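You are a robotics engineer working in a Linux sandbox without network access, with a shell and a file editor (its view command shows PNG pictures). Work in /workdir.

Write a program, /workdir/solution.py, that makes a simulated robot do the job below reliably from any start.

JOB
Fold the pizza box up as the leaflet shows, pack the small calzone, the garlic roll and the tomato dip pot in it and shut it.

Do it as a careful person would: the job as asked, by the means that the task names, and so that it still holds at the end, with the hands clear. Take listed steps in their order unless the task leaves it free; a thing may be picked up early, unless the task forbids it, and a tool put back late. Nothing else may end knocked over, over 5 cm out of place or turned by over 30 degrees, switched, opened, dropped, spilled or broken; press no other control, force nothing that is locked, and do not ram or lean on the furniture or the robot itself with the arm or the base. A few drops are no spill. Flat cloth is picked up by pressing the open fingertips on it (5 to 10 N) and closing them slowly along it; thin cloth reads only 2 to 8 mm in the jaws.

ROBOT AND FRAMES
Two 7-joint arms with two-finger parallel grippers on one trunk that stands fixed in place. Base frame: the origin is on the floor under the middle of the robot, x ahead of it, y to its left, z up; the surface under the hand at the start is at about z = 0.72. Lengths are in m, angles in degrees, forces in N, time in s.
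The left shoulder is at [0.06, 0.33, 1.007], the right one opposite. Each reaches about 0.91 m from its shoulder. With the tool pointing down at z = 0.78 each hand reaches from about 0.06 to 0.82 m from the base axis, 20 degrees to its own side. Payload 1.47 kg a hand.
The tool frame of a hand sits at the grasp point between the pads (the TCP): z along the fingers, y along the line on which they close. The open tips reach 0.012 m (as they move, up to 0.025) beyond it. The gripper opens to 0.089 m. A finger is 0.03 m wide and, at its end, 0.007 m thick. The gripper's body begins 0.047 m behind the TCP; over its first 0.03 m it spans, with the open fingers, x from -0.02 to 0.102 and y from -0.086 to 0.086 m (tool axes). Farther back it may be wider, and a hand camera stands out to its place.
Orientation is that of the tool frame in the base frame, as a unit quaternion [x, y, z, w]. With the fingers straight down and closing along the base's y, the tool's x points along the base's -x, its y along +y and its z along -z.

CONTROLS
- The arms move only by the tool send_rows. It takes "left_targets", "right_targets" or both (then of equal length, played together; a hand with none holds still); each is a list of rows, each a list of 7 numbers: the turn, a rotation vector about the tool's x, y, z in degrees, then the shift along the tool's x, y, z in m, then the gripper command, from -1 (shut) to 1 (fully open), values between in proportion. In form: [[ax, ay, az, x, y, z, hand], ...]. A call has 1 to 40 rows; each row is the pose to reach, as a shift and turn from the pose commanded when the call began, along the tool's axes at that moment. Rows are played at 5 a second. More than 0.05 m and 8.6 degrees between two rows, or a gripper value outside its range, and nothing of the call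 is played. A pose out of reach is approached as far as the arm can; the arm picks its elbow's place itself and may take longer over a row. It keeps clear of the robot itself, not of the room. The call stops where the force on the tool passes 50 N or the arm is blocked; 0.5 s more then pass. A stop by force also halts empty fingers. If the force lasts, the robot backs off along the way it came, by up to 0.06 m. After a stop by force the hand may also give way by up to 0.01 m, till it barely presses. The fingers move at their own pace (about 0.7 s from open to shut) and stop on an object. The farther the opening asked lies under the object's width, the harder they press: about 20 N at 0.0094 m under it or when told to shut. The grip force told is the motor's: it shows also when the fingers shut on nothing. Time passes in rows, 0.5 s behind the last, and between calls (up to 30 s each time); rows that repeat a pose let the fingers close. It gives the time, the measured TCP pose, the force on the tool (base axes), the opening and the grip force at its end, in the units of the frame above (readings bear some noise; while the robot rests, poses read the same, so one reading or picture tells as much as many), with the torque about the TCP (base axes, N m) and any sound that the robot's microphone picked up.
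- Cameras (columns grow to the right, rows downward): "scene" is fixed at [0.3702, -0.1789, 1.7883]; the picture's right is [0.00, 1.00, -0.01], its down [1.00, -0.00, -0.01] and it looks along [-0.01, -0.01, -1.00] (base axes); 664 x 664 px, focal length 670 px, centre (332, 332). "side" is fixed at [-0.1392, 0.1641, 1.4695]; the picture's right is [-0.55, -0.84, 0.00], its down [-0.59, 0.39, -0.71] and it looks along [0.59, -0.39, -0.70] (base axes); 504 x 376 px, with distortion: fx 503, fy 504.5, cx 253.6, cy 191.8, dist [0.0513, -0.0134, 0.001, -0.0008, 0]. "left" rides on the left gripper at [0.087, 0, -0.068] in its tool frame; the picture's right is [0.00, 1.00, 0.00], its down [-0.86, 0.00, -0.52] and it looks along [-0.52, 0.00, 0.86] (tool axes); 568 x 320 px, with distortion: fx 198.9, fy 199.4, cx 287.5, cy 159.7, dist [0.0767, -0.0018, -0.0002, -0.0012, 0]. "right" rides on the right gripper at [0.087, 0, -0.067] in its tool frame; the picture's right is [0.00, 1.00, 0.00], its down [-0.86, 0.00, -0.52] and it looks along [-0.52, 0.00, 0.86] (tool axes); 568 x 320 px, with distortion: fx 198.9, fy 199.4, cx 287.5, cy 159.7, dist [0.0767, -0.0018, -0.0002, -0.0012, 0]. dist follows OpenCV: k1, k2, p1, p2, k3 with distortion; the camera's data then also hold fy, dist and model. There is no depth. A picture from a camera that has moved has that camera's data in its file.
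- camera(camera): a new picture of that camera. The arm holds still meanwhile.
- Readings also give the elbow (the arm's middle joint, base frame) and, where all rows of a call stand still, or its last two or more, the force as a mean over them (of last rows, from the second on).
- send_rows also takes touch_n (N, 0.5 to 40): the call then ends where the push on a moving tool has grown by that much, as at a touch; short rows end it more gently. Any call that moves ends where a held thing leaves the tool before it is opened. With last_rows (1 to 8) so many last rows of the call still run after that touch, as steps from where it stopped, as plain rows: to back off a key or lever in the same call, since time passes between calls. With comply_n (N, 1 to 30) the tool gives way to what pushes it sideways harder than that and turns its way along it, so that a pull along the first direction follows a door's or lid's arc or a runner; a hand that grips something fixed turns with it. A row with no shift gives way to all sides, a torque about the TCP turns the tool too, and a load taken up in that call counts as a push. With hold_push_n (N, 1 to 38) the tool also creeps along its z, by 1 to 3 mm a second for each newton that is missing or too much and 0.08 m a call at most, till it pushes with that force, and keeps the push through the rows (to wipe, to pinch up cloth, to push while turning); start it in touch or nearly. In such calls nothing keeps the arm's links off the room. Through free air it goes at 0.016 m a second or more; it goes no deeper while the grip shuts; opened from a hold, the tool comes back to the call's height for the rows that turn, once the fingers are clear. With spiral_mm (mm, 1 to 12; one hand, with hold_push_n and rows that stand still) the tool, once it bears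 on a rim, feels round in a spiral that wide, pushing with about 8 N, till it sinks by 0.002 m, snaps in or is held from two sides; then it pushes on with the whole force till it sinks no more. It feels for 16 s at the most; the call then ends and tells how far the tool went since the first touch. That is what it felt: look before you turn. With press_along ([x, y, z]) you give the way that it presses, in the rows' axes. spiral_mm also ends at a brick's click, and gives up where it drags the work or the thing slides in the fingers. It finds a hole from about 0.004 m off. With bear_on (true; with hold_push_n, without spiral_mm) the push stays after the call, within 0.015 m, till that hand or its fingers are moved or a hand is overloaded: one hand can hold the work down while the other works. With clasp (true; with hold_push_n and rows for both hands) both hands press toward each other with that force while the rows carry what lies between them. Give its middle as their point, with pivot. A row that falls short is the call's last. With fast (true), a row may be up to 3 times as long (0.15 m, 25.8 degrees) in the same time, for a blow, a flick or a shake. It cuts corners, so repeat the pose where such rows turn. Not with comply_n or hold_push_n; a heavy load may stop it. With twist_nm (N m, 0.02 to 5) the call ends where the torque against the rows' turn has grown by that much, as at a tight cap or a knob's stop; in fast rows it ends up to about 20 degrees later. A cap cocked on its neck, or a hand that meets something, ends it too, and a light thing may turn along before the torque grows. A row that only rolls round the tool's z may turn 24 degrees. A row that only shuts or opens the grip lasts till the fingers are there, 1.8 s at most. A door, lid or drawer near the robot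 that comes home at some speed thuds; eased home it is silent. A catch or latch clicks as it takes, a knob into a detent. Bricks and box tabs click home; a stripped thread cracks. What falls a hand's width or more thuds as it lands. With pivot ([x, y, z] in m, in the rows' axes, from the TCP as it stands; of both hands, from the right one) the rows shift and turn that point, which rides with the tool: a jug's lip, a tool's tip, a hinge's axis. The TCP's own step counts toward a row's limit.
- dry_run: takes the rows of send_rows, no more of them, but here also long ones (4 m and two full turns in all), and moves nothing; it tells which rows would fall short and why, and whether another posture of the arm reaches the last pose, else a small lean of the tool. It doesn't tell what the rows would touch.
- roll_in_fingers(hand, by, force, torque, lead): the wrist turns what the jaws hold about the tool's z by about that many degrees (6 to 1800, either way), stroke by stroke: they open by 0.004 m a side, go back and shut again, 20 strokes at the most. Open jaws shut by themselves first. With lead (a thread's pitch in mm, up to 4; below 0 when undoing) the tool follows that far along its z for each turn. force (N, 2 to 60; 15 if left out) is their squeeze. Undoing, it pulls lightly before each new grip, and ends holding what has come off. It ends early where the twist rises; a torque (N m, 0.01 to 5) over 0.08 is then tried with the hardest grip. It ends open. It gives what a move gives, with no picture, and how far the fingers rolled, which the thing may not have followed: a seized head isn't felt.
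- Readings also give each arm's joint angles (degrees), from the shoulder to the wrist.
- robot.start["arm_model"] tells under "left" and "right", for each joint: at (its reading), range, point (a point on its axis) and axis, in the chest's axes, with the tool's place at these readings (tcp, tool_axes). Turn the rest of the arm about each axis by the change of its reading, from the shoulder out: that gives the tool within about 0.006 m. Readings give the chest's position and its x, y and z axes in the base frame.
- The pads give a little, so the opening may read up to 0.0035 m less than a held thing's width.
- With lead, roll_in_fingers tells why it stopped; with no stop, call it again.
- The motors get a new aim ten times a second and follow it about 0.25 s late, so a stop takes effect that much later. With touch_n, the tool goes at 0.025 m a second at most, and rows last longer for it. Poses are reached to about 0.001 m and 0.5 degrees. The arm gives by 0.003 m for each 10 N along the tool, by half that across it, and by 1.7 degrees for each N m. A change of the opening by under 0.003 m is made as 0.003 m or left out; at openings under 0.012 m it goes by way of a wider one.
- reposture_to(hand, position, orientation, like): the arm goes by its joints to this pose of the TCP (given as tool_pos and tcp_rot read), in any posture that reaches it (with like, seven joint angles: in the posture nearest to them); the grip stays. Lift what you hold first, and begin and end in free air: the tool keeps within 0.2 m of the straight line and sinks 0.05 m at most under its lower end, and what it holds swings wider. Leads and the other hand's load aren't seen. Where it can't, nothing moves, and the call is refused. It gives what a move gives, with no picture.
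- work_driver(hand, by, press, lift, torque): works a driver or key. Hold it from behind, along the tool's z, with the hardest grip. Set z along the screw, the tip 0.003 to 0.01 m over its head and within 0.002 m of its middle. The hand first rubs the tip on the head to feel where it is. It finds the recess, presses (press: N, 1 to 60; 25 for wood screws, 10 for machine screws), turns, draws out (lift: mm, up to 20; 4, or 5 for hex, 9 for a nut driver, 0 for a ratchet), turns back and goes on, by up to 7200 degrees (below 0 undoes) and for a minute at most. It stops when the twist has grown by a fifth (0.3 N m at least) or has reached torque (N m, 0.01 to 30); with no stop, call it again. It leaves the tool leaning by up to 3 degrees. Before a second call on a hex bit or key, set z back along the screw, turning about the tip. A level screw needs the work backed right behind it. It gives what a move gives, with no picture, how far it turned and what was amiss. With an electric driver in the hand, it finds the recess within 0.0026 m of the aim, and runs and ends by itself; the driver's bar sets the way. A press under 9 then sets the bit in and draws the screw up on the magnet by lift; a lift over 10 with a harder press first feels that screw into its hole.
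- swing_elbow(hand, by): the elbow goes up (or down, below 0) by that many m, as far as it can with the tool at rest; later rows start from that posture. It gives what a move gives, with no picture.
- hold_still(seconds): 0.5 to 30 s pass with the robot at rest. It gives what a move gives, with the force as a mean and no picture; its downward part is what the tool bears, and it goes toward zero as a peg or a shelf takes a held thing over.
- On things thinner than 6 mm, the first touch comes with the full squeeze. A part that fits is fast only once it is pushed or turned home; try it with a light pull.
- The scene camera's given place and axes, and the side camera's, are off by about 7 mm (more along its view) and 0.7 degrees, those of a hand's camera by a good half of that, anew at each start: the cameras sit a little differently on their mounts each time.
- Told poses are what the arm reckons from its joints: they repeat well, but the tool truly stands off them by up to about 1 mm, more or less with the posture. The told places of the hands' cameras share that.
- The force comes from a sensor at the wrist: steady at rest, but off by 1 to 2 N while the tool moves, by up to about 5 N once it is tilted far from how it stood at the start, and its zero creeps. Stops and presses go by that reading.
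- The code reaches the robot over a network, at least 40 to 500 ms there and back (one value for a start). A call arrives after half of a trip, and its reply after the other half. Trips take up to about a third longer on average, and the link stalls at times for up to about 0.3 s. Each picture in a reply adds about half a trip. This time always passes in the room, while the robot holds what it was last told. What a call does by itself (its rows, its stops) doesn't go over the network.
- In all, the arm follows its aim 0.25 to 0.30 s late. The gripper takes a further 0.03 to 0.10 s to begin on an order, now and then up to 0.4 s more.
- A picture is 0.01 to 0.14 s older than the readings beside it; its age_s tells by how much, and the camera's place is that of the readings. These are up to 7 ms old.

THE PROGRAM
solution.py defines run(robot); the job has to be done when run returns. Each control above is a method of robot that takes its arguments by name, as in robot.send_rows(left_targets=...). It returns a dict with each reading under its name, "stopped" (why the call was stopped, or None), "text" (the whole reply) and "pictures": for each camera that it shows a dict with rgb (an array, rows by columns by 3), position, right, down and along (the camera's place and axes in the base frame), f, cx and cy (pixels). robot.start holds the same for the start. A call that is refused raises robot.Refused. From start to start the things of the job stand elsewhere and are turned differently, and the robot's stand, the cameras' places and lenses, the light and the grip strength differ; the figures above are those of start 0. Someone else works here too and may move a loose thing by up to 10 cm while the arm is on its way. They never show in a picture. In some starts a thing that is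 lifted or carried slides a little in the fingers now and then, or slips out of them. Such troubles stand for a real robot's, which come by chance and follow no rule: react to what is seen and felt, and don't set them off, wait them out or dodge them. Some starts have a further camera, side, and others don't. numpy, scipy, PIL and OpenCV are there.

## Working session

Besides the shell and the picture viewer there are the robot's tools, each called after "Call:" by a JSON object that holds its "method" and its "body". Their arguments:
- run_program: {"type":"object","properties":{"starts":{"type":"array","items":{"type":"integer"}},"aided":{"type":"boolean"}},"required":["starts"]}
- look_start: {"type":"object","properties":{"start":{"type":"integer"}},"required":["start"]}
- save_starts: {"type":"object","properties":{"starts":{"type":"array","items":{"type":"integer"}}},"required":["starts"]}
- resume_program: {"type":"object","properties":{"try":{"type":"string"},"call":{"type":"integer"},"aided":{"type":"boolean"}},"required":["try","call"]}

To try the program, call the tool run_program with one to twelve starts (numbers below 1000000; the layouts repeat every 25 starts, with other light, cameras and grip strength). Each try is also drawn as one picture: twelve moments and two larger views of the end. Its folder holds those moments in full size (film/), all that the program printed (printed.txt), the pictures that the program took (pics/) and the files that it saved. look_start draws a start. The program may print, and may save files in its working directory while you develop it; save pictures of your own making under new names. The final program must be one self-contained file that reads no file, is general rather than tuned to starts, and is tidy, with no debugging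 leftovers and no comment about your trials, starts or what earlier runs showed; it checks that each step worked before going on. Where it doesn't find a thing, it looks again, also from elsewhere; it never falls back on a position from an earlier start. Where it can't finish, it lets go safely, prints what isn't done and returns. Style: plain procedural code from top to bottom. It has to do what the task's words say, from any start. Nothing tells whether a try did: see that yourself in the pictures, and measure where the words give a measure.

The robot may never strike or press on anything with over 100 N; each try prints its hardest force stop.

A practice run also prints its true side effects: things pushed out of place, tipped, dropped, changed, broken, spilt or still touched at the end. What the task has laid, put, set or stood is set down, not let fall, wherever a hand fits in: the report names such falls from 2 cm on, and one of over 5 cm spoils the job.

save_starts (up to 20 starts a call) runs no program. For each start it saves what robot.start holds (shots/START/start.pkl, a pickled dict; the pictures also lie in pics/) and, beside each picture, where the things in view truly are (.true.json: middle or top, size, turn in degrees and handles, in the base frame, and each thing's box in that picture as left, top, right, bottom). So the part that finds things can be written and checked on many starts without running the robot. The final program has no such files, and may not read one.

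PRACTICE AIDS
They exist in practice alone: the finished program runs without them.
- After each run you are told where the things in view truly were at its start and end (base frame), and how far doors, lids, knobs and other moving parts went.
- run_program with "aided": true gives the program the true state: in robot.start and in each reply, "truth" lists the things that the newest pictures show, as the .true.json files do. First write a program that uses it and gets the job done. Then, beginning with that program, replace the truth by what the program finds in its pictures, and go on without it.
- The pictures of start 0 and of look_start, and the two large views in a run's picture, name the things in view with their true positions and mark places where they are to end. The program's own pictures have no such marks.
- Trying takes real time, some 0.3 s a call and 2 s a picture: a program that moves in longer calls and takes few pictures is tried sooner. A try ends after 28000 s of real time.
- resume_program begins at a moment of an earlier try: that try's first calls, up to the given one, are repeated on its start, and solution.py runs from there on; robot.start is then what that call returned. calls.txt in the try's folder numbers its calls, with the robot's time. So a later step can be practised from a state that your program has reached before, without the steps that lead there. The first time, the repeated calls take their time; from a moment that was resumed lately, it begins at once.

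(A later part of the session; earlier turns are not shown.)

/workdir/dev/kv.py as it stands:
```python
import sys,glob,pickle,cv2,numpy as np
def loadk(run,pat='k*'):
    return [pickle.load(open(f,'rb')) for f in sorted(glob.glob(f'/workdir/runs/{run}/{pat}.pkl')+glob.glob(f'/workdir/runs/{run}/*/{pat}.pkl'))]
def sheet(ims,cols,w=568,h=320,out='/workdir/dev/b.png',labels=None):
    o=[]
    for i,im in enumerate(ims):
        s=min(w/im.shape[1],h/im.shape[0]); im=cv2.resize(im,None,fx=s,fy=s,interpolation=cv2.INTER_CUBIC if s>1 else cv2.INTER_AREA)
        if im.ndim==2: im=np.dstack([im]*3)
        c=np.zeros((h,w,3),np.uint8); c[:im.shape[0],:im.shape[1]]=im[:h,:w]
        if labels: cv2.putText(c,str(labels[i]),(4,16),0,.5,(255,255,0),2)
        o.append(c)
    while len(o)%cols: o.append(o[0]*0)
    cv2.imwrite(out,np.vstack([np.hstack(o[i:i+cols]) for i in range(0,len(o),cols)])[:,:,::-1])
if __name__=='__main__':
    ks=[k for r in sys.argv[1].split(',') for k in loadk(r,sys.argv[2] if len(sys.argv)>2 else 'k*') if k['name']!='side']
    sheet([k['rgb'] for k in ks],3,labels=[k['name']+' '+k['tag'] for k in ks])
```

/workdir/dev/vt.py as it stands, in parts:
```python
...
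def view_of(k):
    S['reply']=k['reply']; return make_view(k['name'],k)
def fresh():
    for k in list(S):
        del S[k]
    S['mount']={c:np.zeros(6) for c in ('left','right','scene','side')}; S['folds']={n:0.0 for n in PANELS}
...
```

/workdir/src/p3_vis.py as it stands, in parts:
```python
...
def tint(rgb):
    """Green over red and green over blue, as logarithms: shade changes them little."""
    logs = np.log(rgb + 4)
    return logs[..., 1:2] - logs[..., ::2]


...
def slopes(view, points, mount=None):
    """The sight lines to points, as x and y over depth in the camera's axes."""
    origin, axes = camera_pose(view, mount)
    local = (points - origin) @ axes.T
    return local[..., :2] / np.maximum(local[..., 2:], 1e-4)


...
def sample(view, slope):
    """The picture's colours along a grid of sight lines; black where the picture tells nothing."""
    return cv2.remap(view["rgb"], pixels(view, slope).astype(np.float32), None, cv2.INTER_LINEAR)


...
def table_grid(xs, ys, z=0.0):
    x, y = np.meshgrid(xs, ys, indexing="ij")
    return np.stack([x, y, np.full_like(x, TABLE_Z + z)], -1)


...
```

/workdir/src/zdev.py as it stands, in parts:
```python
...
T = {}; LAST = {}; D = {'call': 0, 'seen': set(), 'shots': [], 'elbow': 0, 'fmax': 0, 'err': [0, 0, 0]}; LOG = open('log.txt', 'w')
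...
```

```bash
cd /workdir/runs/048_start0; awk '$1>=276 && $1<=322' log.txt | cut -c1-200; echo ...; awk '$1>=385' log.txt | cut -c1-200 | grep -v press_to | head -90
```

```text
276 stand_by>travel  l*[ 40 220 200] F[0.1 0.2 0.2] w0.0 g15.3 j[ 30  12  13 107  -3  62  43] 
276 ===== lock_front_wall
277 hold_down>travel  r*[  0 -57  77] F[-0.6 -0.   0.5] w0.0 g15.2 j[  72  -22  -85  151   12   38 -111] 
280   LOCATE [ 0.407 -0.239 -0.429] [0.83] err[-0.   0.5 -0. ] nbe:90/88 0.4s
281 lock_front_wall>hold_down  r*[  0 -58  15] F[-0.   0.3  0.5] w0.0 g14.8 
282 lock_front_wall>hold_down  r*[ -1 -58  11] F[-0.4  0.2  1.7] w0.0 g14.1 
283 hold_down>press_to  r*[ -1 -57  10] F[-7.2  2.2 31.6] w0.0 g14.8 
284 hold_down>press_to  r*[  0 -57  10] F[-5.5  4.5 32.6] w0.0 g14.5 
285 hold_down>press_to  r*[  0 -57  10] F[-5.2  5.2 38.6] w0.0 g14.0 
286 hold_down>press_to  r*[ -1 -57  10] F[-2.8  5.5 34.5] w0.0 g13.5 
287 hold_down>press_to  r*[ -1 -57  10] F[-1.   6.1 33.3] w0.0 g13.6 
288 hold_down>press_to  r*[  0 -57  10] F[-1.7  6.3 36.9] w0.0 g14.1 
291   LOCATE [ 0.407 -0.24  -0.42 ] [0.77] err[0.1 0.6 0. ]  0.4s
292 lock_front_wall>roll_inner_wall  l*[  0 220  60] F[0.1 0.4 0. ] w0.0 g15.0 r[ -1 -57  10] F[-1.8  6.  37.1] w0.0 g14.0 
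293 lock_front_wall>roll_inner_wall  l*[  0 109  91] F[0.7 2.4 0. ] w0.0 g15.9 r[ -1 -57  10] F[-2.   6.1 37. ] w0.0 g13.9 front=90 top=7 inner=6 ffe=90 nfe=90
294 lock_front_wall>roll_inner_wall  l*[ 0 64  9] F[ 1.1 -2.8  2.5] w0.0 g14.3 r[ -1 -58  10] F[-1.9  6.  36.9] w0.0 g14.3 top=98 inner=57 fw=90 nw=90
295 lock_front_wall>roll_inner_wall  l*[ 0 65  9] F[ 1.4 -5.6  2.1] w0.0 g13.8 r[ -1 -58  10] F[-1.8  5.8 36.9] w0.0 g14.2 inner=59
296 lock_front_wall>roll_inner_wall  l*[-1 68  9] F[ 1.2 -6.3  2.6] w0.0 g13.9 r[ -1 -58  10] F[-1.8  5.8 37. ] w0.0 g14.2 front=89 inner=62
297 lock_front_wall>roll_inner_wall  l*[-1 68  9] F[ 2.7 -9.6  0.7] w0.0 g14.6 r[ -1 -58  10] F[-2.1  5.8 37.1] w0.0 g14.4 top=97
298 lock_front_wall>roll_inner_wall  l*[-2 68 10] F[  3.1 -14.2   0.4] w0.0 g14.0 r[ -1 -58  10] F[-1.9  6.1 37.3] w0.0 g14.1 
299 lock_front_wall>roll_inner_wall  l*[-2 69 10] F[  3.2 -17.7   0.4] w0.0 g13.8 r[ -1 -57  10] F[-1.9  6.3 37.4] w0.0 g14.0 top=96 inner=64
300 lock_front_wall>roll_inner_wall  l*[-3 71 13] F[  1.4 -16.5   2.3] w0.0 g14.5 r[ -1 -57  10] F[-1.6  7.2 37.2] w0.0 g14.1 top=94 inner=65
301 lock_front_wall>roll_inner_wall  l*[-3 71 13] F[  2.9 -20.8   1.3] w0.0 g14.1 r[ -1 -57  10] F[-1.8  7.9 37.4] w0.0 g14.2 
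302 lock_front_wall>roll_inner_wall  l*[-4 73 14] F[  1.9 -22.4   0.5] w0.0 g14.2 r[ -1 -55  10] F[-1.1 10.  37.3] w0.0 g14.4 top=93 inner=68
303 lock_front_wall>roll_inner_wall  l*[-4 76 15] F[  0.7 -20.5   4. ] w0.0 g14.4 r[ -1 -55  10] F[-0.7 10.7 37.1] w0.0 g13.9 top=86 inner=79
304 lock_front_wall>roll_inner_wall  l*[-4 78 15] F[  1.1 -21.9   2.7] w0.0 g14.1 r[ -1 -55  10] F[-0.7 11.1 37.4] w0.0 g13.7 top=80 inner=88
305 lock_front_wall>roll_inner_wall  l*[-4 81 15] F[ -0.3 -22.7   3.7] w0.0 g14.0 r[ -1 -55  10] F[-0.6 11.2 37.4] w0.0 g13.7 top=76 inner=94
306 lock_front_wall>roll_inner_wall  l*[-4 83 15] F[ -0.4 -22.9   4.1] w0.0 g13.7 r[ -1 -54  10] F[-0.4 11.8 37.1] w0.0 g14.1 top=72 inner=101
307 lock_front_wall>roll_inner_wall  l*[-4 86 15] F[  0.6 -24.8   3.5] w0.0 g13.9 r[ -1 -54  10] F[-0.3 12.2 37.7] w0.0 g14.2 front=90 top=70 inner=108
308 lock_front_wall>roll_inner_wall  l*[-4 87 15] F[  1.3 -28.3   2.6] w0.0 g14.6 r[ -1 -54  10] F[-0.1 13.3 37.9] w0.0 g13.8 
309 lock_front_wall>roll_inner_wall  l*[-5 89 15] F[  1.9 -30.8   0.3] w0.0 g13.8 r[ -1 -51  10] F[ 0.6 16.6 37.7] w0.0 g14.5 
310 lock_front_wall>roll_inner_wall  l[-5 90 15] F[  0.5 -28.4   2.5] w0.0 g14.6 r[ -2 -51  10] F[ 0.7 17.5 37.4] w0.0 g14.1 
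311 lock_front_wall>roll_inner_wall  l*[ 1 87  6] F[0.7 0.1 0.4] w0.0 g15.5 top=80 inner=99
311    ! stopped in row 5 (right hand): the force on the tool passed its limit at 50 N (the readings are from after the stop); the commanded pose is now the measured one
312 withdraw>let_go  r*[ -1 -57  13] F[-0.7 -0.5  0.1] w0.0 g15.8 
313 let_go>rise  r*[ -1 -57  97] F[-0.9  0.4  0.1] w0.0 g14.8 
314 withdraw>rise  r*[ -1 -57 200] F[-0.4  0.5  0.4] w0.0 g15.6 
315 withdraw>rise  l*[  0  88 196] F[0.2 0.4 0.6] w0.0 g15.7 
316 stand_by>travel  l*[ 40 220 199] F[0.1 0.5 0.2] w0.0 g15.5 j[ 40  11   2 107   0  62  42] 
317 stand_by>travel  r*[  40 -221  201] F[-0.7  1.   0.1] w0.0 g15.2 j[ 12 -12 -29 132  -7  59 -12] 
320   LOCATE [ 0.406 -0.233  0.064] [0.85] err[-0.7  0.1  0.1] front:91/90 top:122/80 inner:57/99 ffe:95/90 3.2s
320 ===== fold_lid_edges
321 slide_blank>travel  l*[ -1 130  70] F[0.  0.6 0.4] w0.0 g15.8 j[ 47  27   5 107  -3  46  53] 
322 slide_blank>travel  r*[   0 -221   70] F[-0.5  0.6  0.1] w0.0 g15.0 j[ 11  -4 -31 149  -4  34 -17] 
...
385 bring_box>drag_tray  l*[  0 103  28] F[0.3 0.5 0.1] w40.0 
386 bring_box>drag_tray  l*[  0 103  27] F[-0.   0.7  0.1] w9.7 g19.6 inner=100
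387 bring_box>drag_tray  l*[-12 105  27] F[0.3 0.5 0.1] w9.7 g19.9 
388 bring_box>drag_tray  l*[  0 104  28] F[0.2 0.6 0.2] w39.7 inner=99
389 travel>rise  l*[  0 103 136] F[-0.1  0.5  0. ] w39.7 j[ 33   9  11 122  -2  50  45] 
390 stand_by>travel  l*[ 40 220 200] F[0.1 0.5 0.1] w0.0 g17.0 j[ 24  -3   4 124   0  59  28] 
391 stand_by>travel  r*[  40 -220  200] F[-0.5  0.5  0.5] w0.0 g15.5 j[ 20 -14 -18 135  -6  59   6] 
394   LOCATE [ 0.408 -0.104 -0.278] [0.86] err[-0.2  0.3 -0. ] top:115/80 inner:62/99 ffe:102/90 nfe:85/90 0.5s
395 fold_flap>travel  r*[ 150 -266  170] F[-0.5  0.2  0.2] w50.5 j[ 16   9 -22 116   4  56  -7] 
396 hold_down>travel  l*[ -36 -278   77] F[-1.7 -0.   0.2] w0.0 g16.0 j[ 45  57  28  72 -14  29 -24] 
399   LOCATE [ 0.409 -0.105 -0.401] [0.79] err[ 0.8 -0.1 -0.2] top:116/80 inner:61/99 ffe:104/90 nfe:84/90 0.4s
400 fold_flap>hold_down  l*[ -35 -278   15] F[-1.7 -0.1  0.2] w0.0 g16.3 
401 fold_flap>hold_down  l*[ -35 -277   10] F[-1.9  0.4  2. ] w0.0 g14.4 
408   LOCATE [ 0.41  -0.106 -0.185] [0.77] err[ 0.7  1.  -0.1] top:116/80 inner:60/99 ffe:106/90 nw:93/90 nfe:85/90 0.4s
409 catch_edge>feel_card  l[ -36 -278   10] F[-7.3  2.2 26.7] w0.0 g13.9 r*[ 123 -266   60] F[-0.8  0.3 -0.1] w50.5 
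410 catch_edge>feel_card  l[ -36 -278   10] F[-7.1  2.1 26.5] w0.0 g14.2 r*[ 123 -266    8] F[-0.1  0.4  0.6] w50.5 
411 catch_edge>feel_card  l[ -36 -278   10] F[-6.9  1.8 26.4] w0.0 g13.7 r*[ 124 -266    4] F[-1.5  0.2  3.9] w50.8 g0.8 
412 catch_edge>feel_card  l[ -36 -278   10] F[-7.   2.  26.7] w0.0 g14.3 r*[ 123 -266    7] F[-0.5  0.8  0.7] w50.5 
413 sweep_flap>catch_edge  l[ -36 -278   10] F[-7.2  1.9 26.5] w0.0 g13.5 r*[ 160 -266    7] F[-0.8  0.7  0.3] w50.5 
414 sweep_flap>catch_edge  l[ -36 -278   10] F[-6.9  1.8 26.4] w0.0 g14.2 r*[ 160 -266    1] F[-1.   0.4  1.4] w50.5 g0.6 
415 sweep_flap>catch_edge  l[ -35 -278   10] F[-6.8  1.8 26.5] w0.0 g14.2 r*[ 153 -266    1] F[0.4 0.8 1.9] w50.5 
416 sweep_flap>catch_edge  l[ -35 -278   10] F[-6.9  2.  26.7] w0.0 g14.2 r*[ 153 -266    1] F[ 5.4  0.1 -0.2] w50.5 
417 sweep_flap>catch_edge  l[ -35 -278   10] F[-7.2  2.1 26.5] w0.0 g14.1 r*[ 153 -266    2] F[ 7.4 -0.1 -0.6] w50.5 fw=2
418 sweep_flap>catch_edge  l[ -35 -278   10] F[-7.2  1.9 26.6] w0.0 g13.6 r*[ 153 -264    4] F[ 8.4  0.3 -2. ] w50.0 fw=8
419 fold_flap>sweep_flap  l[ -35 -278   10] F[-7.1  1.9 26.6] w0.0 g13.5 r*[ 139 -265   27] F[8.  1.5 1. ] w50.5 fw=48
420 fold_flap>sweep_flap  l[ -35 -278   10] F[-6.8  1.6 26.3] w0.0 g14.0 r*[  86 -265   12] F[1.3 1.2 5.9] w50.5 fw=161
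421 fold_flap>sweep_flap  l[ -35 -278   10] F[-6.9  1.6 26.2] w0.0 g14.3 r[  86 -265   12] F[1.7 1.  5. ] w50.5 
422 fold_flap>sweep_flap  l[ -35 -278   10] F[-6.8  1.5 26.3] w0.0 g13.9 r[  86 -265   12] F[1.6 1.1 5.1] w50.5 
423 fold_flap>sweep_flap  l[ -35 -278   10] F[-7.   1.8 26.5] w0.0 g14.1 r*[ 135 -265   23] F[-0.4  0.4  0.8] w50.0 fw=96
424 travel>rise  l[ -35 -278   10] F[-6.9  1.6 26.2] w0.0 g13.9 j[ 45  65  27  71 -16  21 -25] r*[ 135 -265  136] F[-0.   0.5  0.4] w50.0 j[ 16  10 -22 121   4  50  -8] 
425 fold_flap>travel  l[ -35 -278   10] F[-6.7  1.5 25.9] w0.0 g14.2 j[ 45  65  27  71 -16  21 -25] r*[ 150 -265  171] F[-0.5  0.4  0.4] w50.0 j[ 16  10 -22 115   4  56  -7] 
428   LOCATE [ 0.411 -0.106 -0.191] [0.8] err[ 1.   1.  -0.1] top:116/80 inner:60/99 ffe:107/90 fw:98/96 nfe:85/90 1.1s
429 fold_flap>let_go  l*[ -38 -276   15] F[-1.7 -0.3  0.3] w0.0 g16.3 
430 let_go>rise  l*[ -37 -275   99] F[-1.9 -0.3  0. ] w0.0 g16.1 
431 travel>rise  l*[ -38 -276  140] F[-1.8 -0.2  0.3] w0.0 g16.6 j[ 44  52  30  72 -13  34 -23] 
432 stand_by>travel  l*[ 40 220 200] F[-0.   0.5  0.1] w0.0 g15.8 j[ 25  -3   4 124   0  58  28] 
433 stand_by>travel  r*[  40 -219  200] F[-0.3  0.2  0.1] w0.0 g15.2 j[ 19 -14 -18 135  -5  59   6] 
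434 drag_tray>travel  l*[ -1 103  80] F[0.2 0.5 0.3] w40.0 j[ 33  15  10 124  -4  41  46] 
437   LOCATE [ 0.409 -0.105 -0.306] [0.77] err[-0.2  0.4 -0.1] top:116/80 inner:61/99 ffe:106/90 nfe:84/90 0.4s
438 bring_box>drag_tray  l*[  0 103  28] F[0.1 0.6 0. ] w40.0 
439 bring_box>drag_tray  l*[  0 103  27] F[0.3 0.6 0.1] w9.7 g19.5 inner=100
440 bring_box>drag_tray  l*[ 28 104  27] F[-0.2  0.5  0. ] w9.7 g20.0 
441 bring_box>drag_tray  l*[  1 103  28] F[0.1 0.8 0.1] w39.7 inner=98
442 travel>rise  l*[  0 103 136] F[0.2 0.7 0. ] w39.7 j[ 31  12  11 118  -3  51  43] 
443 stand_by>travel  l*[ 40 220 199] F[ 0.1  0.5 -0.1] w0.0 g15.9 j[ 22   1   5 119   0  59  27] 
444 stand_by>travel  r*[  40 -220  200] F[-0.6  0.4  0.8] w0.0 g15.5 j[ 20  -9 -18 130  -4  59   4] 
447   LOCATE [ 0.437 -0.104 -0.466] [0.85] err[-0.2  0.1 -0. ] top:115/81 inner:62/98 ffe:102/90 nfe:84/90 0.5s
448 fold_flap>travel  r*[-150 -264  170] F[-0.4  0.4  0.6] w50.5 j[-17 -51   8 166   6  65 166] 
449 hold_down>travel  l*[  35 -278   78] F[-2.  -0.3  0.2] w0.0 g16.1 j[ 44  72  30  43 -13  44 -35] 
452   LOCATE [ 0.437 -0.103 -0.501] [0.75] err[ 0.1  0.2 -0. ] top:114/81 inner:62/98 ffe:104/90 nfe:85/90 0.3s
453 fold_flap>hold_down  l*[  35 -278   14] F[-1.7 -0.   0.1] w0.0 g16.4 
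454 fold_flap>hold_down  l*[  35 -279   10] F[-2.3  0.6  1.8] w0.0 g14.2 
465   LOCATE [ 0.437 -0.103 -0.572] [0.77] err[ 0.4  0.2 -0.1] top:115/81 inner:62/98 ffe:106/90 nfe:85/90 0.4s
466 catch_edge>feel_card  l[  35 -278   10] F[-1.5  6.4 31.3] w0.0 g13.4 r*[-124 -264   61] F[-0.7  0.9  0.4] w50.5 
467 catch_edge>feel_card  l[  35 -278   10] F[-1.4  6.7 31.4] w0.0 g14.4 r*[-124 -265    8] F[-0.5  0.1  0.9] w50.5 
468 catch_edge>feel_card  l[  35 -278   10] F[-1.4  6.4 31.3] w0.0 g14.0 r*[-123 -264    3] F[-2.9  1.6  6. ] w51.3 g1.6 
469 catch_edge>feel_card  l[  35 -278   10] F[-1.   5.9 31.2] w0.0 g13.9 r*[-123 -265    7] F[-1.   0.5  0.3] w50.5 
470 sweep_flap>catch_edge  l[  35 -278   10] F[-1.2  6.3 31.2] w0.0 g13.6 r*[-160 -265    7] F[-0.4  0.6  0.6] w50.5 
471 sweep_flap>catch_edge  l[  35 -278   10] F[-1.2  6.3 31.3] w0.0 g13.8 r*[-159 -264    1] F[-1.6  0.4  5.2] w50.8 g0.7 
472 sweep_flap>catch_edge  l[  35 -279   10] F[-1.   6.1 30.9] w0.0 g14.5 r*[-153 -265    1] F[-5.2  0.7  6.7] w50.8 g1.6 
473 sweep_flap>catch_edge  l[  35 -279   10] F[-0.9  5.8 30.9] w0.0 g13.5 r*[-153 -264    0] F[-7.4  1.8  8. ] w51.3 g2.1 
474 sweep_flap>catch_edge  l[  35 -279   10] F[-1.   6.  30.9] w0.0 g14.1 r*[-153 -264    0] F[-9.4  1.7  9.5] w51.6 g1.7 
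475 sweep_flap>catch_edge  l[  35 -278   10] F[-0.8  6.  30.8] w0.0 g14.3 r*[-153 -267    2] F[-7.2 -0.6  4.7] w50.8 g1.0 nw=4
476 fold_flap>sweep_flap  l[  37 -279   10] F[ 2.3  2.7 28.9] w0.0 g14.0 r*[-145 -265   20] F[-16.    0.8   1.2] w50.0 nw=29
477 fold_flap>sweep_flap  l[  45 -278   10] F[11.9 -0.9 24.8] w0.0 g13.7 r*[-101 -264    4] F[-26.1   0.1   5.7] w50.0 nw=6
478 fold_flap>sweep_flap  l[  45 -278   10] F[12.  -0.8 24.7] w0.0 g13.7 r[-101 -264    4] F[-26.    0.2   5.5] w50.0 
479 fold_flap>sweep_flap  l[  45 -278   10] F[12.  -0.8 24.8] w0.0 g14.0 r[-101 -264    4] F[-25.6   0.    5.3] w50.0 
480 fold_flap>sweep_flap  l[  43 -278   10] F[ 8.7  1.6 26.7] w0.0 g14.2 r*[-135 -266   23] F[-0.2  0.3  0.5] w50.0 nw=15
481 travel>rise  l[  43 -278   10] F[ 8.9  0.9 26.6] w0.0 g13.8 j[ 44  78  29  44 -13  34 -36] r*[-135 -265  137] F[-0.4 -0.2  0.2] w50.0 j[-25 -44  17 167  14  56 161] 
482 fold_flap>travel  l[  43 -278   10] F[ 9.1  1.  26.4] w0.0 g13.4 j[ 44  78  29  44 -14  34 -36] r*[-150 -265  170] F[-0.5  0.3  0.6] w50.0 j[-25 -52  15 165  13  66 160] 
485   LOCATE [ 0.487 -0.106 -0.759] [0.23, 0.81] err[ 0.4  0.  -0.1] top:115/81 inner:62/98 ffe:107/90 nfe:85/90 nw:12/15 4.4s
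486 fold_flap>let_go  l*[ -14 -276   14] F[-1.8 -0.4  0. ] w0.0 g16.5 
487 let_go>rise  l*[ -13 -277   98] F[-1.7 -0.3  0.1] w0.0 g16.4 
488 travel>rise  l*[ -14 -276  138] F[-1.6 -0.  -0.1] w0.0 g15.8 j[ 45  68  30  40 -11  51 -34] 
489 stand_by>travel  l*[ 40 220 200] F[-0.   0.8  0.1] w0.0 g16.4 j[ 21  10   4 108  -1  62  24] 
490 stand_by>travel  r*[  41 -221  200] F[-0.2  0.3  0.6] w0.0 g16.5 j[  0   0   0 120  -1  59   2] 
491 fold_flap>travel  r*[-151 -264  170] F[-0.3  0.3  0.7] w50.5 j[-22 -38  14 158   9  59 165] 
492 hold_down>travel  l*[  35 -248  143] F[-1.5 -0.1  0.2] w0.0 g16.4 j[ 47  75  27  22 -11  60 -34] 
492    ! left hand out of reach, approached as far as the arm can: row 16 (row 16: the arm is stretched; short by 0.029 m and 5.0 degrees)
493 withdraw>rise  r*[-151 -264  198] F[-0.3  0.5  0.8] w50.5 
494 withdraw>rise  l*[  34 -247  161] F[-1.7 -0.   0.3] w0.0 g15.9 
494    ! left hand out of reach, approached as far as the arm can: row 1 (row 1: the arm is stretched; short by 0.01 m and 0.0 degrees)
```

```bash
cd /workdir/runs/048_start0; grep -E "LOCATE|SURVEY" log.txt | cut -c1-180
```

```text
13   SURVEY [  0.405  -0.229 -14.368] [0.92] err[ 0.3  0.4 -0. ]  5.3s
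20   LOCATE [  0.405  -0.229 -14.444] [0.81] err[ 0.5  0.4 -0.1]  0.3s
30   LOCATE [ 0.405 -0.238 -2.799] [0.9] err[0.2 0.4 0. ]  0.5s
35   LOCATE [ 0.405 -0.238 -2.881] [0.84] err[ 0.4  0.7 -0.1]  0.4s
45   LOCATE [ 0.408 -0.237 -1.159] [0.88] err[-0.   0.3 -0.1]  0.5s
50   LOCATE [ 0.408 -0.237 -1.185] [0.81] err[-0.2  0.7 -0.1]  0.4s
59   LOCATE [ 0.408 -0.238 -1.231] [0.88] err[-0.2  0.6 -0.1]  0.4s
80   LOCATE [ 0.409 -0.238 -0.812] [0.89] err[-0.5  0.3 -0. ] nw:94/94 nfe:-42/-41 nbe:-40/-41 2.7s
90   LOCATE [ 0.408 -0.237 -0.69 ] [0.75] err[ 0.   0.8 -0. ]  0.4s
99   LOCATE [ 0.409 -0.238 -0.745] [0.77] err[ 0.2  0.7 -0.1]  0.4s
123   LOCATE [ 0.407 -0.239 -0.749] [0.78] err[ 0.5  0.5 -0.2] fw:95/94 ffe:-39/-39 fbe:-40/-40 2.0s
132   LOCATE [ 0.407 -0.239 -0.532] [0.88] err[-0.2  0.2  0. ]  0.4s
141   LOCATE [ 0.407 -0.241 -0.578] [0.86] err[-0.2  0.4  0. ]  0.4s
150   LOCATE [ 0.407 -0.241 -0.609] [0.86] err[-0.1  0.5  0. ] fbe:89/89 1.1s
158   LOCATE [ 0.406 -0.239 -0.527] [0.89] err[-0.9  0.6  0. ]  0.4s
168   LOCATE [ 0.406 -0.239 -0.52 ] [0.84] err[-0.8  0.6  0. ]  0.4s
177   LOCATE [ 0.406 -0.239 -0.541] [0.84] err[-0.3  0.6  0.1] ffe:89/88 0.9s
185   LOCATE [ 0.406 -0.239 -0.561] [0.85] err[-0.3  0.5 -0. ]  0.4s
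195   LOCATE [ 0.407 -0.239 -0.551] [0.82] err[-0.2  0.4  0.1]  0.4s
204   LOCATE [ 0.407 -0.239 -0.569] [0.81] err[ 0.2  0.8 -0.1] nfe:89/88 0.9s
212   LOCATE [ 0.407 -0.24  -0.474] [0.9] err[-0.1  0.4 -0. ]  0.4s
221   LOCATE [ 0.408 -0.24  -0.66 ] [0.87] err[ 0.7  0.3 -0.1] fw:91/88 0.4s
230   LOCATE [ 0.408 -0.24  -0.648] [0.88] err[ 0.6  0.3 -0.1] fw:91/88 nbe:87/88 1.1s
239   LOCATE [ 0.407 -0.239 -0.559] [0.73] err[ 0.2  0.5 -0.2] fw:91/88 0.4s
249   LOCATE [ 0.407 -0.239 -0.573] [0.67, 0.67] err[ 0.5  0.5 -0.2] fw:92/88 3.0s
271   LOCATE [ 0.407 -0.239 -0.484] [0.66, 0.66] err[ 0.3  0.7 -0. ] front:52/51 fw:92/88 4.0s
280   LOCATE [ 0.407 -0.239 -0.429] [0.83] err[-0.   0.5 -0. ] nbe:90/88 0.4s
291   LOCATE [ 0.407 -0.24  -0.42 ] [0.77] err[0.1 0.6 0. ]  0.4s
320   LOCATE [ 0.406 -0.233  0.064] [0.85] err[-0.7  0.1  0.1] front:91/90 top:122/80 inner:57/99 ffe:95/90 3.2s
325   LOCATE [ 0.407 -0.233 -0.175] [0.78] err[ 0.5  0.7 -0.2] front:92/90 top:122/80 inner:57/99 ffe:96/90 0.4s
335   LOCATE [ 0.416 -0.166 -0.531] [0.91] err[ 0.1  0.3 -0. ] top:120/80 inner:56/99 ffe:102/90 nfe:86/90 0.5s
340   LOCATE [ 0.417 -0.166 -0.738] [0.7, 0.7] err[ 1.   0.6 -0.2] top:119/80 inner:57/99 ffe:99/90 nfe:86/90 3.0s
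350   LOCATE [ 0.421 -0.117 -1.13 ] [0.84] err[0.4 0.2 0.1] top:120/80 inner:57/99 ffe:102/90 nfe:85/90 0.5s
355   LOCATE [ 0.421 -0.117 -1.294] [0.78] err[ 1.   0.4 -0. ] top:119/80 inner:58/99 ffe:99/90 nfe:85/90 0.4s
365   LOCATE [ 0.42  -0.108 -1.307] [0.85] err[ 0.6  0.3 -0.1] top:118/80 inner:58/99 ffe:101/90 nfe:85/90 0.5s
370   LOCATE [ 0.42  -0.108 -1.407] [0.76] err[ 1.   0.4 -0.2] top:117/80 inner:59/99 ffe:99/90 nfe:86/90 0.4s
380   LOCATE [ 0.419 -0.107 -1.399] [0.84] err[ 0.6  0.5 -0.1] top:117/80 inner:60/99 ffe:101/90 nfe:85/90 0.5s
384   LOCATE [ 0.419 -0.107 -1.426] [0.73] err[ 0.7  0.5 -0.2] top:116/80 inner:60/99 ffe:101/90 nfe:84/90 0.4s
394   LOCATE [ 0.408 -0.104 -0.278] [0.86] err[-0.2  0.3 -0. ] top:115/80 inner:62/99 ffe:102/90 nfe:85/90 0.5s
399   LOCATE [ 0.409 -0.105 -0.401] [0.79] err[ 0.8 -0.1 -0.2] top:116/80 inner:61/99 ffe:104/90 nfe:84/90 0.4s
408   LOCATE [ 0.41  -0.106 -0.185] [0.77] err[ 0.7  1.  -0.1] top:116/80 inner:60/99 ffe:106/90 nw:93/90 nfe:85/90 0.4s
428   LOCATE [ 0.411 -0.106 -0.191] [0.8] err[ 1.   1.  -0.1] top:116/80 inner:60/99 ffe:107/90 fw:98/96 nfe:85/90 1.1s
437   LOCATE [ 0.409 -0.105 -0.306] [0.77] err[-0.2  0.4 -0.1] top:116/80 inner:61/99 ffe:106/90 nfe:84/90 0.4s
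447   LOCATE [ 0.437 -0.104 -0.466] [0.85] err[-0.2  0.1 -0. ] top:115/81 inner:62/98 ffe:102/90 nfe:84/90 0.5s
452   LOCATE [ 0.437 -0.103 -0.501] [0.75] err[ 0.1  0.2 -0. ] top:114/81 inner:62/98 ffe:104/90 nfe:85/90 0.3s
465   LOCATE [ 0.437 -0.103 -0.572] [0.77] err[ 0.4  0.2 -0.1] top:115/81 inner:62/98 ffe:106/90 nfe:85/90 0.4s
485   LOCATE [ 0.487 -0.106 -0.759] [0.23, 0.81] err[ 0.4  0.  -0.1] top:115/81 inner:62/98 ffe:107/90 nfe:85/90 nw:12/15 4.4s
```

```bash
cd /workdir/runs/048_start0; grep -E "feel_card|catch_edge|sweep_flap" log.txt | awk '$1<275' | sed -E 's/ (l|r)\[[^]]*\] F(\[[^]]*\]) w0.0 g[0-9.]*/ H\2/' | cut -c1-150; grep -E "press_to" log.txt | awk '$1>440' | cut -c1-120
```

```text
60 catch_edge>feel_card  H[ 0.1  0.1 20.3] r*[-138    1   60] F[-0.4  0.4  0.6] w50.5 
61 catch_edge>feel_card  H[ 0.3  0.1 20.5] r*[-139    1    7] F[-0.   0.3  0.9] w50.5 
62 catch_edge>feel_card  H[ 0.2  0.  20.1] r*[-137    0    3] F[-0.1 -0.8  2.8] w50.5 
63 catch_edge>feel_card  H[ 0.3  0.  20.2] r*[-138    0    8] F[-0.5 -0.1  0.7] w50.5 
64 sweep_flap>catch_edge  H[ 0.3  0.2 20.4] r*[-173    1    8] F[-0.7  0.1  0.8] w50.5 
65 sweep_flap>catch_edge  H[ 0.3  0.2 20.2] r*[-173    0    1] F[-0.3  0.2  0.4] w50.5 
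66 sweep_flap>catch_edge  H[ 0.3  0.2 20.2] r*[-166    0    1] F[-0.3  0.2  0.3] w50.5 
67 sweep_flap>catch_edge  H[ 0.5  0.1 20.3] r*[-165    0    1] F[-3.7  0.3  1.9] w50.8 
68 sweep_flap>catch_edge  H[ 0.5 -0.1 20. ] r*[-165    0    1] F[-8.4  0.6  5. ] w50.8 g0.6 
69 sweep_flap>catch_edge  H[ 0.7 -0.3 19.9] r*[-165    0    1] F[-8.9  1.1  5.1] w50.8 g0.6 
70 sweep_flap>catch_edge  H[ 0.7 -0.4 20. ] r*[-165   -2    3] F[-10.    0.2   3.5] w50.5 nw=5
71 fold_flap>sweep_flap  H[ 2.3 -1.6 19. ] r*[-149   -2   32] F[-10.7  -2.    2.9] w50.8 g1.0 nw=47
72 fold_flap>sweep_flap  H[ 2.8 -2.  18.4] r*[-83   0  19] F[-22.   -0.3  27.7] w55.6 g9.6 nw=151 nfe=-39 nbe=-39
73 fold_flap>sweep_flap  H[ 2.6 -1.2 19. ] r[-81   0  15] F[-10.9   0.5  10.7] w51.6 g1.6 
74 fold_flap>sweep_flap  H[ 2.5 -1.5 19. ] r[-81   0  15] F[-10.8   0.4  10.4] w51.6 g2.1 
75 fold_flap>sweep_flap  H[ 2.2 -0.6 19.5] r*[-144   -1   32] F[ 0.1 -0.1  0.7] w50.5 nw=94 nfe=-41 nbe=-41
100 catch_edge>feel_card  H[-6.1  0.3 21.6] r*[137  -1  60] F[-0.7 -0.1  0.6] w49.7 
101 catch_edge>feel_card  H[-6.   0.6 21.5] r*[137   0   8] F[-0.1  0.4  0.5] w49.7 
102 catch_edge>feel_card  H[-5.7  0.3 21.3] r*[138  -1   3] F[-3.8 -0.2  6.3] w50.5 g1.2 
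103 catch_edge>feel_card  H[-6.   0.9 21.9] r*[138  -1   7] F[-0.4  0.5  0.5] w49.7 
104 sweep_flap>catch_edge  H[-6.   0.6 21.4] r*[174  -1   7] F[-0.6  0.3  0.1] w49.7 
105 sweep_flap>catch_edge  H[-5.8  0.5 21.4] r*[174  -1   1] F[0.2 0.1 2.4] w50.0 
106 sweep_flap>catch_edge  H[-5.7  0.4 21.5] r*[167  -1   1] F[1.  0.2 2.4] w50.0 g0.4 
107 sweep_flap>catch_edge  H[-6.   0.6 21.4] r*[166  -1   1] F[4.3 0.3 1.4] w49.7 
108 sweep_flap>catch_edge  H[-6.1  0.5 21.6] r*[165  -1   1] F[6.9 0.3 0.2] w49.7 
109 sweep_flap>catch_edge  H[-6.   0.5 21.7] r*[165  -1   2] F[8.4 0.5 0.2] w49.7 
110 sweep_flap>catch_edge  H[-6.1  0.7 21.8] r*[165   1   4] F[ 9.2  0.1 -1.7] w49.7 fw=6
111 fold_flap>sweep_flap  H[-6.1  0.7 21.5] r*[146   0  34] F[ 6.2 -0.5  1.1] w49.7 fw=52
112 fold_flap>sweep_flap  H[-5.8  0.2 21.1] r*[86  0 25] F[ 4.3 -2.  18.2] w52.4 g4.9 fw=144 ffe=-19 fbe=-19
113 fold_flap>sweep_flap  H[-5.8  0.3 21.4] r[83  0 21] F[ 2.5 -1.5 12.3] w51.3 g2.7 
114 fold_flap>sweep_flap  H[-5.8  0.2 21.3] r*[82  0 18] F[ 0.3 -0.6 14.2] w51.6 g2.7 fw=156 ffe=-60 fbe=-60
115 fold_flap>sweep_flap  H[-5.8  0.1 21.5] r[81  0 16] F[ 0.2 -0.1 12.2] w51.3 g2.2 
116 fold_flap>sweep_flap  H[-5.6  0.2 21.2] r[81  0 16] F[ 0.3  0.  12. ] w51.3 g1.9 
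117 fold_flap>sweep_flap  r*[107   0  36] F[-0.   0.3  1.3] w50.0 fw=108 ffe=-40 fbe=-40
118 fold_flap>sweep_flap  r*[145   0  30] F[-0.2 -0.1  0. ] w49.7 fw=94
250 catch_edge>feel_card  l*[  1 196  60] F[-0.   0.3  0.2] w50.0 H[-2.6 -1.3 23.6] 
251 catch_edge>feel_card  l*[  1 196   8] F[-0.1  0.1  0.3] w50.0 H[-2.4 -1.5 22.9] 
252 catch_edge>feel_card  l*[  1 195   3] F[-0.6  1.3  3.3] w50.5 H[-2.3 -1.4 22.9] 
253 catch_edge>feel_card  l*[  1 195   7] F[-0.   0.2  0.3] w50.0 H[-2.3 -1.3 22.9] 
254 sweep_flap>catch_edge  l*[  0 231   8] F[-0.1  0.3  0.2] w50.0 H[-2.4 -1.6 22.9] 
255 sweep_flap>catch_edge  l*[  1 231   0] F[-0.   0.2  1.7] w50.5 H[-2.2 -1.4 23. ] 
256 sweep_flap>catch_edge  l*[  1 224   0] F[0.2 1.1 2.6] w50.5 g0.5 H[-2.3 -1.5 22.9] 
257 sweep_flap>catch_edge  l*[  2 224   0] F[-0.3  4.5  4.5] w50.5 H[-2.  -1.5 22.6] 
258 sweep_flap>catch_edge  l*[  2 223   0] F[0.  7.7 5.4] w50.5 g0.8 H[-2.1 -1.5 22.7] 
259 sweep_flap>catch_edge  l*[  2 223   0] F[0.  7.6 4.3] w50.5 g0.6 H[-2.  -1.6 22.8] 
260 sweep_flap>catch_edge  l*[  2 223   0] F[0.3 9.2 5.6] w50.8 g0.4 H[-1.8 -1.7 22.9] 
261 sweep_flap>catch_edge  l*[ -1 223   2] F[-0.  10.5  5.7] w50.8 g0.6 H[-2.2 -2.  22.7] front=2
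262 fold_flap>sweep_flap  l*[  0 179  76] F[0.9 4.4 2.7] w50.5 g0.5 H[-2.2 -2.6 22.9] front=43 top=12 inner=11
263 fold_flap>sweep_flap  l*[  0 112  89] F[0.7 3.4 0.7] w50.5 g0.9 H[-2.3 -2.1 22.8] front=90 top=8 inner=6 ffe=90 nfe=90
264 fold_flap>sweep_flap  H[-2.1 -2.2 22.7] 
265 fold_flap>sweep_flap  H[-2.2 -2.3 22.9] 
266 fold_flap>sweep_flap  l*[  0 189  67] F[-0.1  0.7  0.1] w50.0 H[-2.3 -2.4 22.7] front=51 top=1 inner=1 ffe=88 nfe=88
455 hold_down>press_to  l*[  35 -279   10] F[-0.6  1.1  8.8] w0.0 g13.7 
456 hold_down>press_to  l*[  35 -279   10] F[-2.7  6.3 17.6] w0.0 g14.5 
457 hold_down>press_to  l*[  35 -278   10] F[ 0.6 -0.7 22.2] w0.0 g13.6 
458 hold_down>press_to  l*[  35 -278   10] F[-0.1  3.7 26.9] w0.0 g14.3 
459 hold_down>press_to  l*[  35 -278   11] F[ 5.5 -5.2 23.1] w0.0 g13.7 
460 hold_down>press_to  l*[  35 -278   10] F[-0.8  5.7 30.2] w0.0 g13.8 
461 hold_down>press_to  l*[  35 -278   11] F[ 6.7 -5.9 23.4] w0.0 g13.5 
462 hold_down>press_to  l*[  35 -278   10] F[-1.   6.1 31.1] w0.0 g13.6 
```

```bash
cd /workdir; cat > dev/f1.py <<'E'
exec(open('/workdir/dev/vt.py').read())
ims=[];labs=[]
for s in (1,5,9,12,13,18,20,23):
    ks=[k for k in loadk(f'047_start{s}') if k['name']!='side']; fresh(); T=ks[-1]['all']
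    vs=[view_of(k) for k in ks]; c=T['serving board']['centre']
    G=table_grid(c[0]+np.arange(-.17,.17,.001),c[1]+np.arange(-.1,.1,.001),.028).transpose(1,0,2).copy()
    for v in (vs[-1],):
        rgb=sample(v,slopes(v,G)); t=tint(rgb)-v['light'][0]
        ims+=[rgb.astype(np.uint8),np.clip(np.dstack([-t[...,0]*255,t[...,1]*255,rgb[...,1]/v['light'][1]*100]),0,255).astype(np.uint8)]; labs+=[s,'']
        o=[]
        for n in ('small calzone','garlic roll','tomato dip pot'):
            p=np.array(T[n]['centre']); m=np.linalg.norm(G[...,:2]-p[:2],axis=-1)<.018
            o.append(f"{np.percentile(t[m][:,0],[10,50,90]).round(2)}{np.percentile(t[m][:,1],[10,50,90]).round(2)}{np.percentile(rgb[m][:,1]/v['light'][1],[10,90]).round(1)}")
        print(s,*o)
sheet(ims,4,w=340,h=200,labels=labs)
print({n:T[n] for n in ('small calzone','garlic roll','tomato dip pot','pizza box inside')})
E
python3 dev/f1.py
```

```text
1 [-0.28 -0.25 -0.23][0.5  0.53 0.56][1.2 1.4] [-0.22 -0.19 -0.16][0.39 0.44 0.47][1.2 1.5] [-0.39  0.01  0.07][0.01 0.01 0.08][1.1 1.9]
5 [-0.27 -0.25 -0.24][0.49 0.52 0.57][1.2 1.4] [-0.22 -0.18 -0.16][0.4  0.44 0.49][1.2 1.5] [-0.02  0.01  0.03][0.02 0.04 0.08][0.4 0.6]
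9 [-0.28 -0.25 -0.24][0.52 0.54 0.57][1.4 1.7] [-0.23 -0.2  -0.18][0.39 0.44 0.49][1.6 1.9] [-0.23 -0.03  0.02][0.   0.02 0.04][1.5 2.5]
12 [-0.03 -0.03 -0.03][0.01 0.01 0.01][0. 0.] [-0.26 -0.21 -0.17][0.41 0.46 0.5 ][1.1 1.5] [-0.38 -0.08  0.03][0.01 0.03 0.08][1.1 2. ]
13 [-0.27 -0.24 -0.22][0.5  0.52 0.56][1.1 1.3] [-0.2  -0.17 -0.15][0.41 0.44 0.47][1.2 1.4] [-0.35  0.01  0.08][-0.    0.01  0.07][1.2 1.9]
18 [-0.32 -0.28 -0.26][0.5  0.52 0.54][1.1 1.3] [-0.27 -0.23 -0.2 ][0.45 0.48 0.54][1.3 1.6] [-0.4  -0.07  0.03][-0.01  0.    0.06][1.3 2.4]
20 [-0.26 -0.25 -0.22][0.55 0.57 0.59][1.8 2. ] [-0.21 -0.19 -0.14][0.45 0.48 0.52][1.6 1.9] [-0.41 -0.02  0.04][0.   0.01 0.07][1.  2.7]
23 [-0.29 -0.25 -0.19][0.5  0.58 0.62][1.5 2. ] [-0.24 -0.21 -0.16][0.44 0.5  0.58][1.5 2. ] [0.04 0.04 0.04][-0.06 -0.06 -0.06][0. 0.]
{'small calzone': {'name': 'small calzone', 'centre': [0.48, 0.174, 0.748], 'size': [0.054, 0.116, 0.032], 'yaw': 72.0, 'tilt': 0, 'foot_top_z': [0.732, 0.764]}, 'garlic roll': {'name': 'garlic roll', 'centre': [0.594, 0.137, 0.748], 'size': [0.054, 0.054, 0.033], 'yaw': -108.0, 'tilt': 0, 'foot_top_z': [0.732, 0.765]}, 'tomato dip pot': {'name': 'tomato dip pot', 'centre': [0.672, 0.112, 0.748], 'size': [0.053, 0.053, 0.032], 'yaw': 72.0, 'tilt': 0, 'foot_top_z': [0.732, 0.764]}, 'pizza box inside': {'name': 'pizza box inside', 'top': [0.416, -0.184, 0.723], 'size': [0.176, 0.176], 'yaw': 168.0}}
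```

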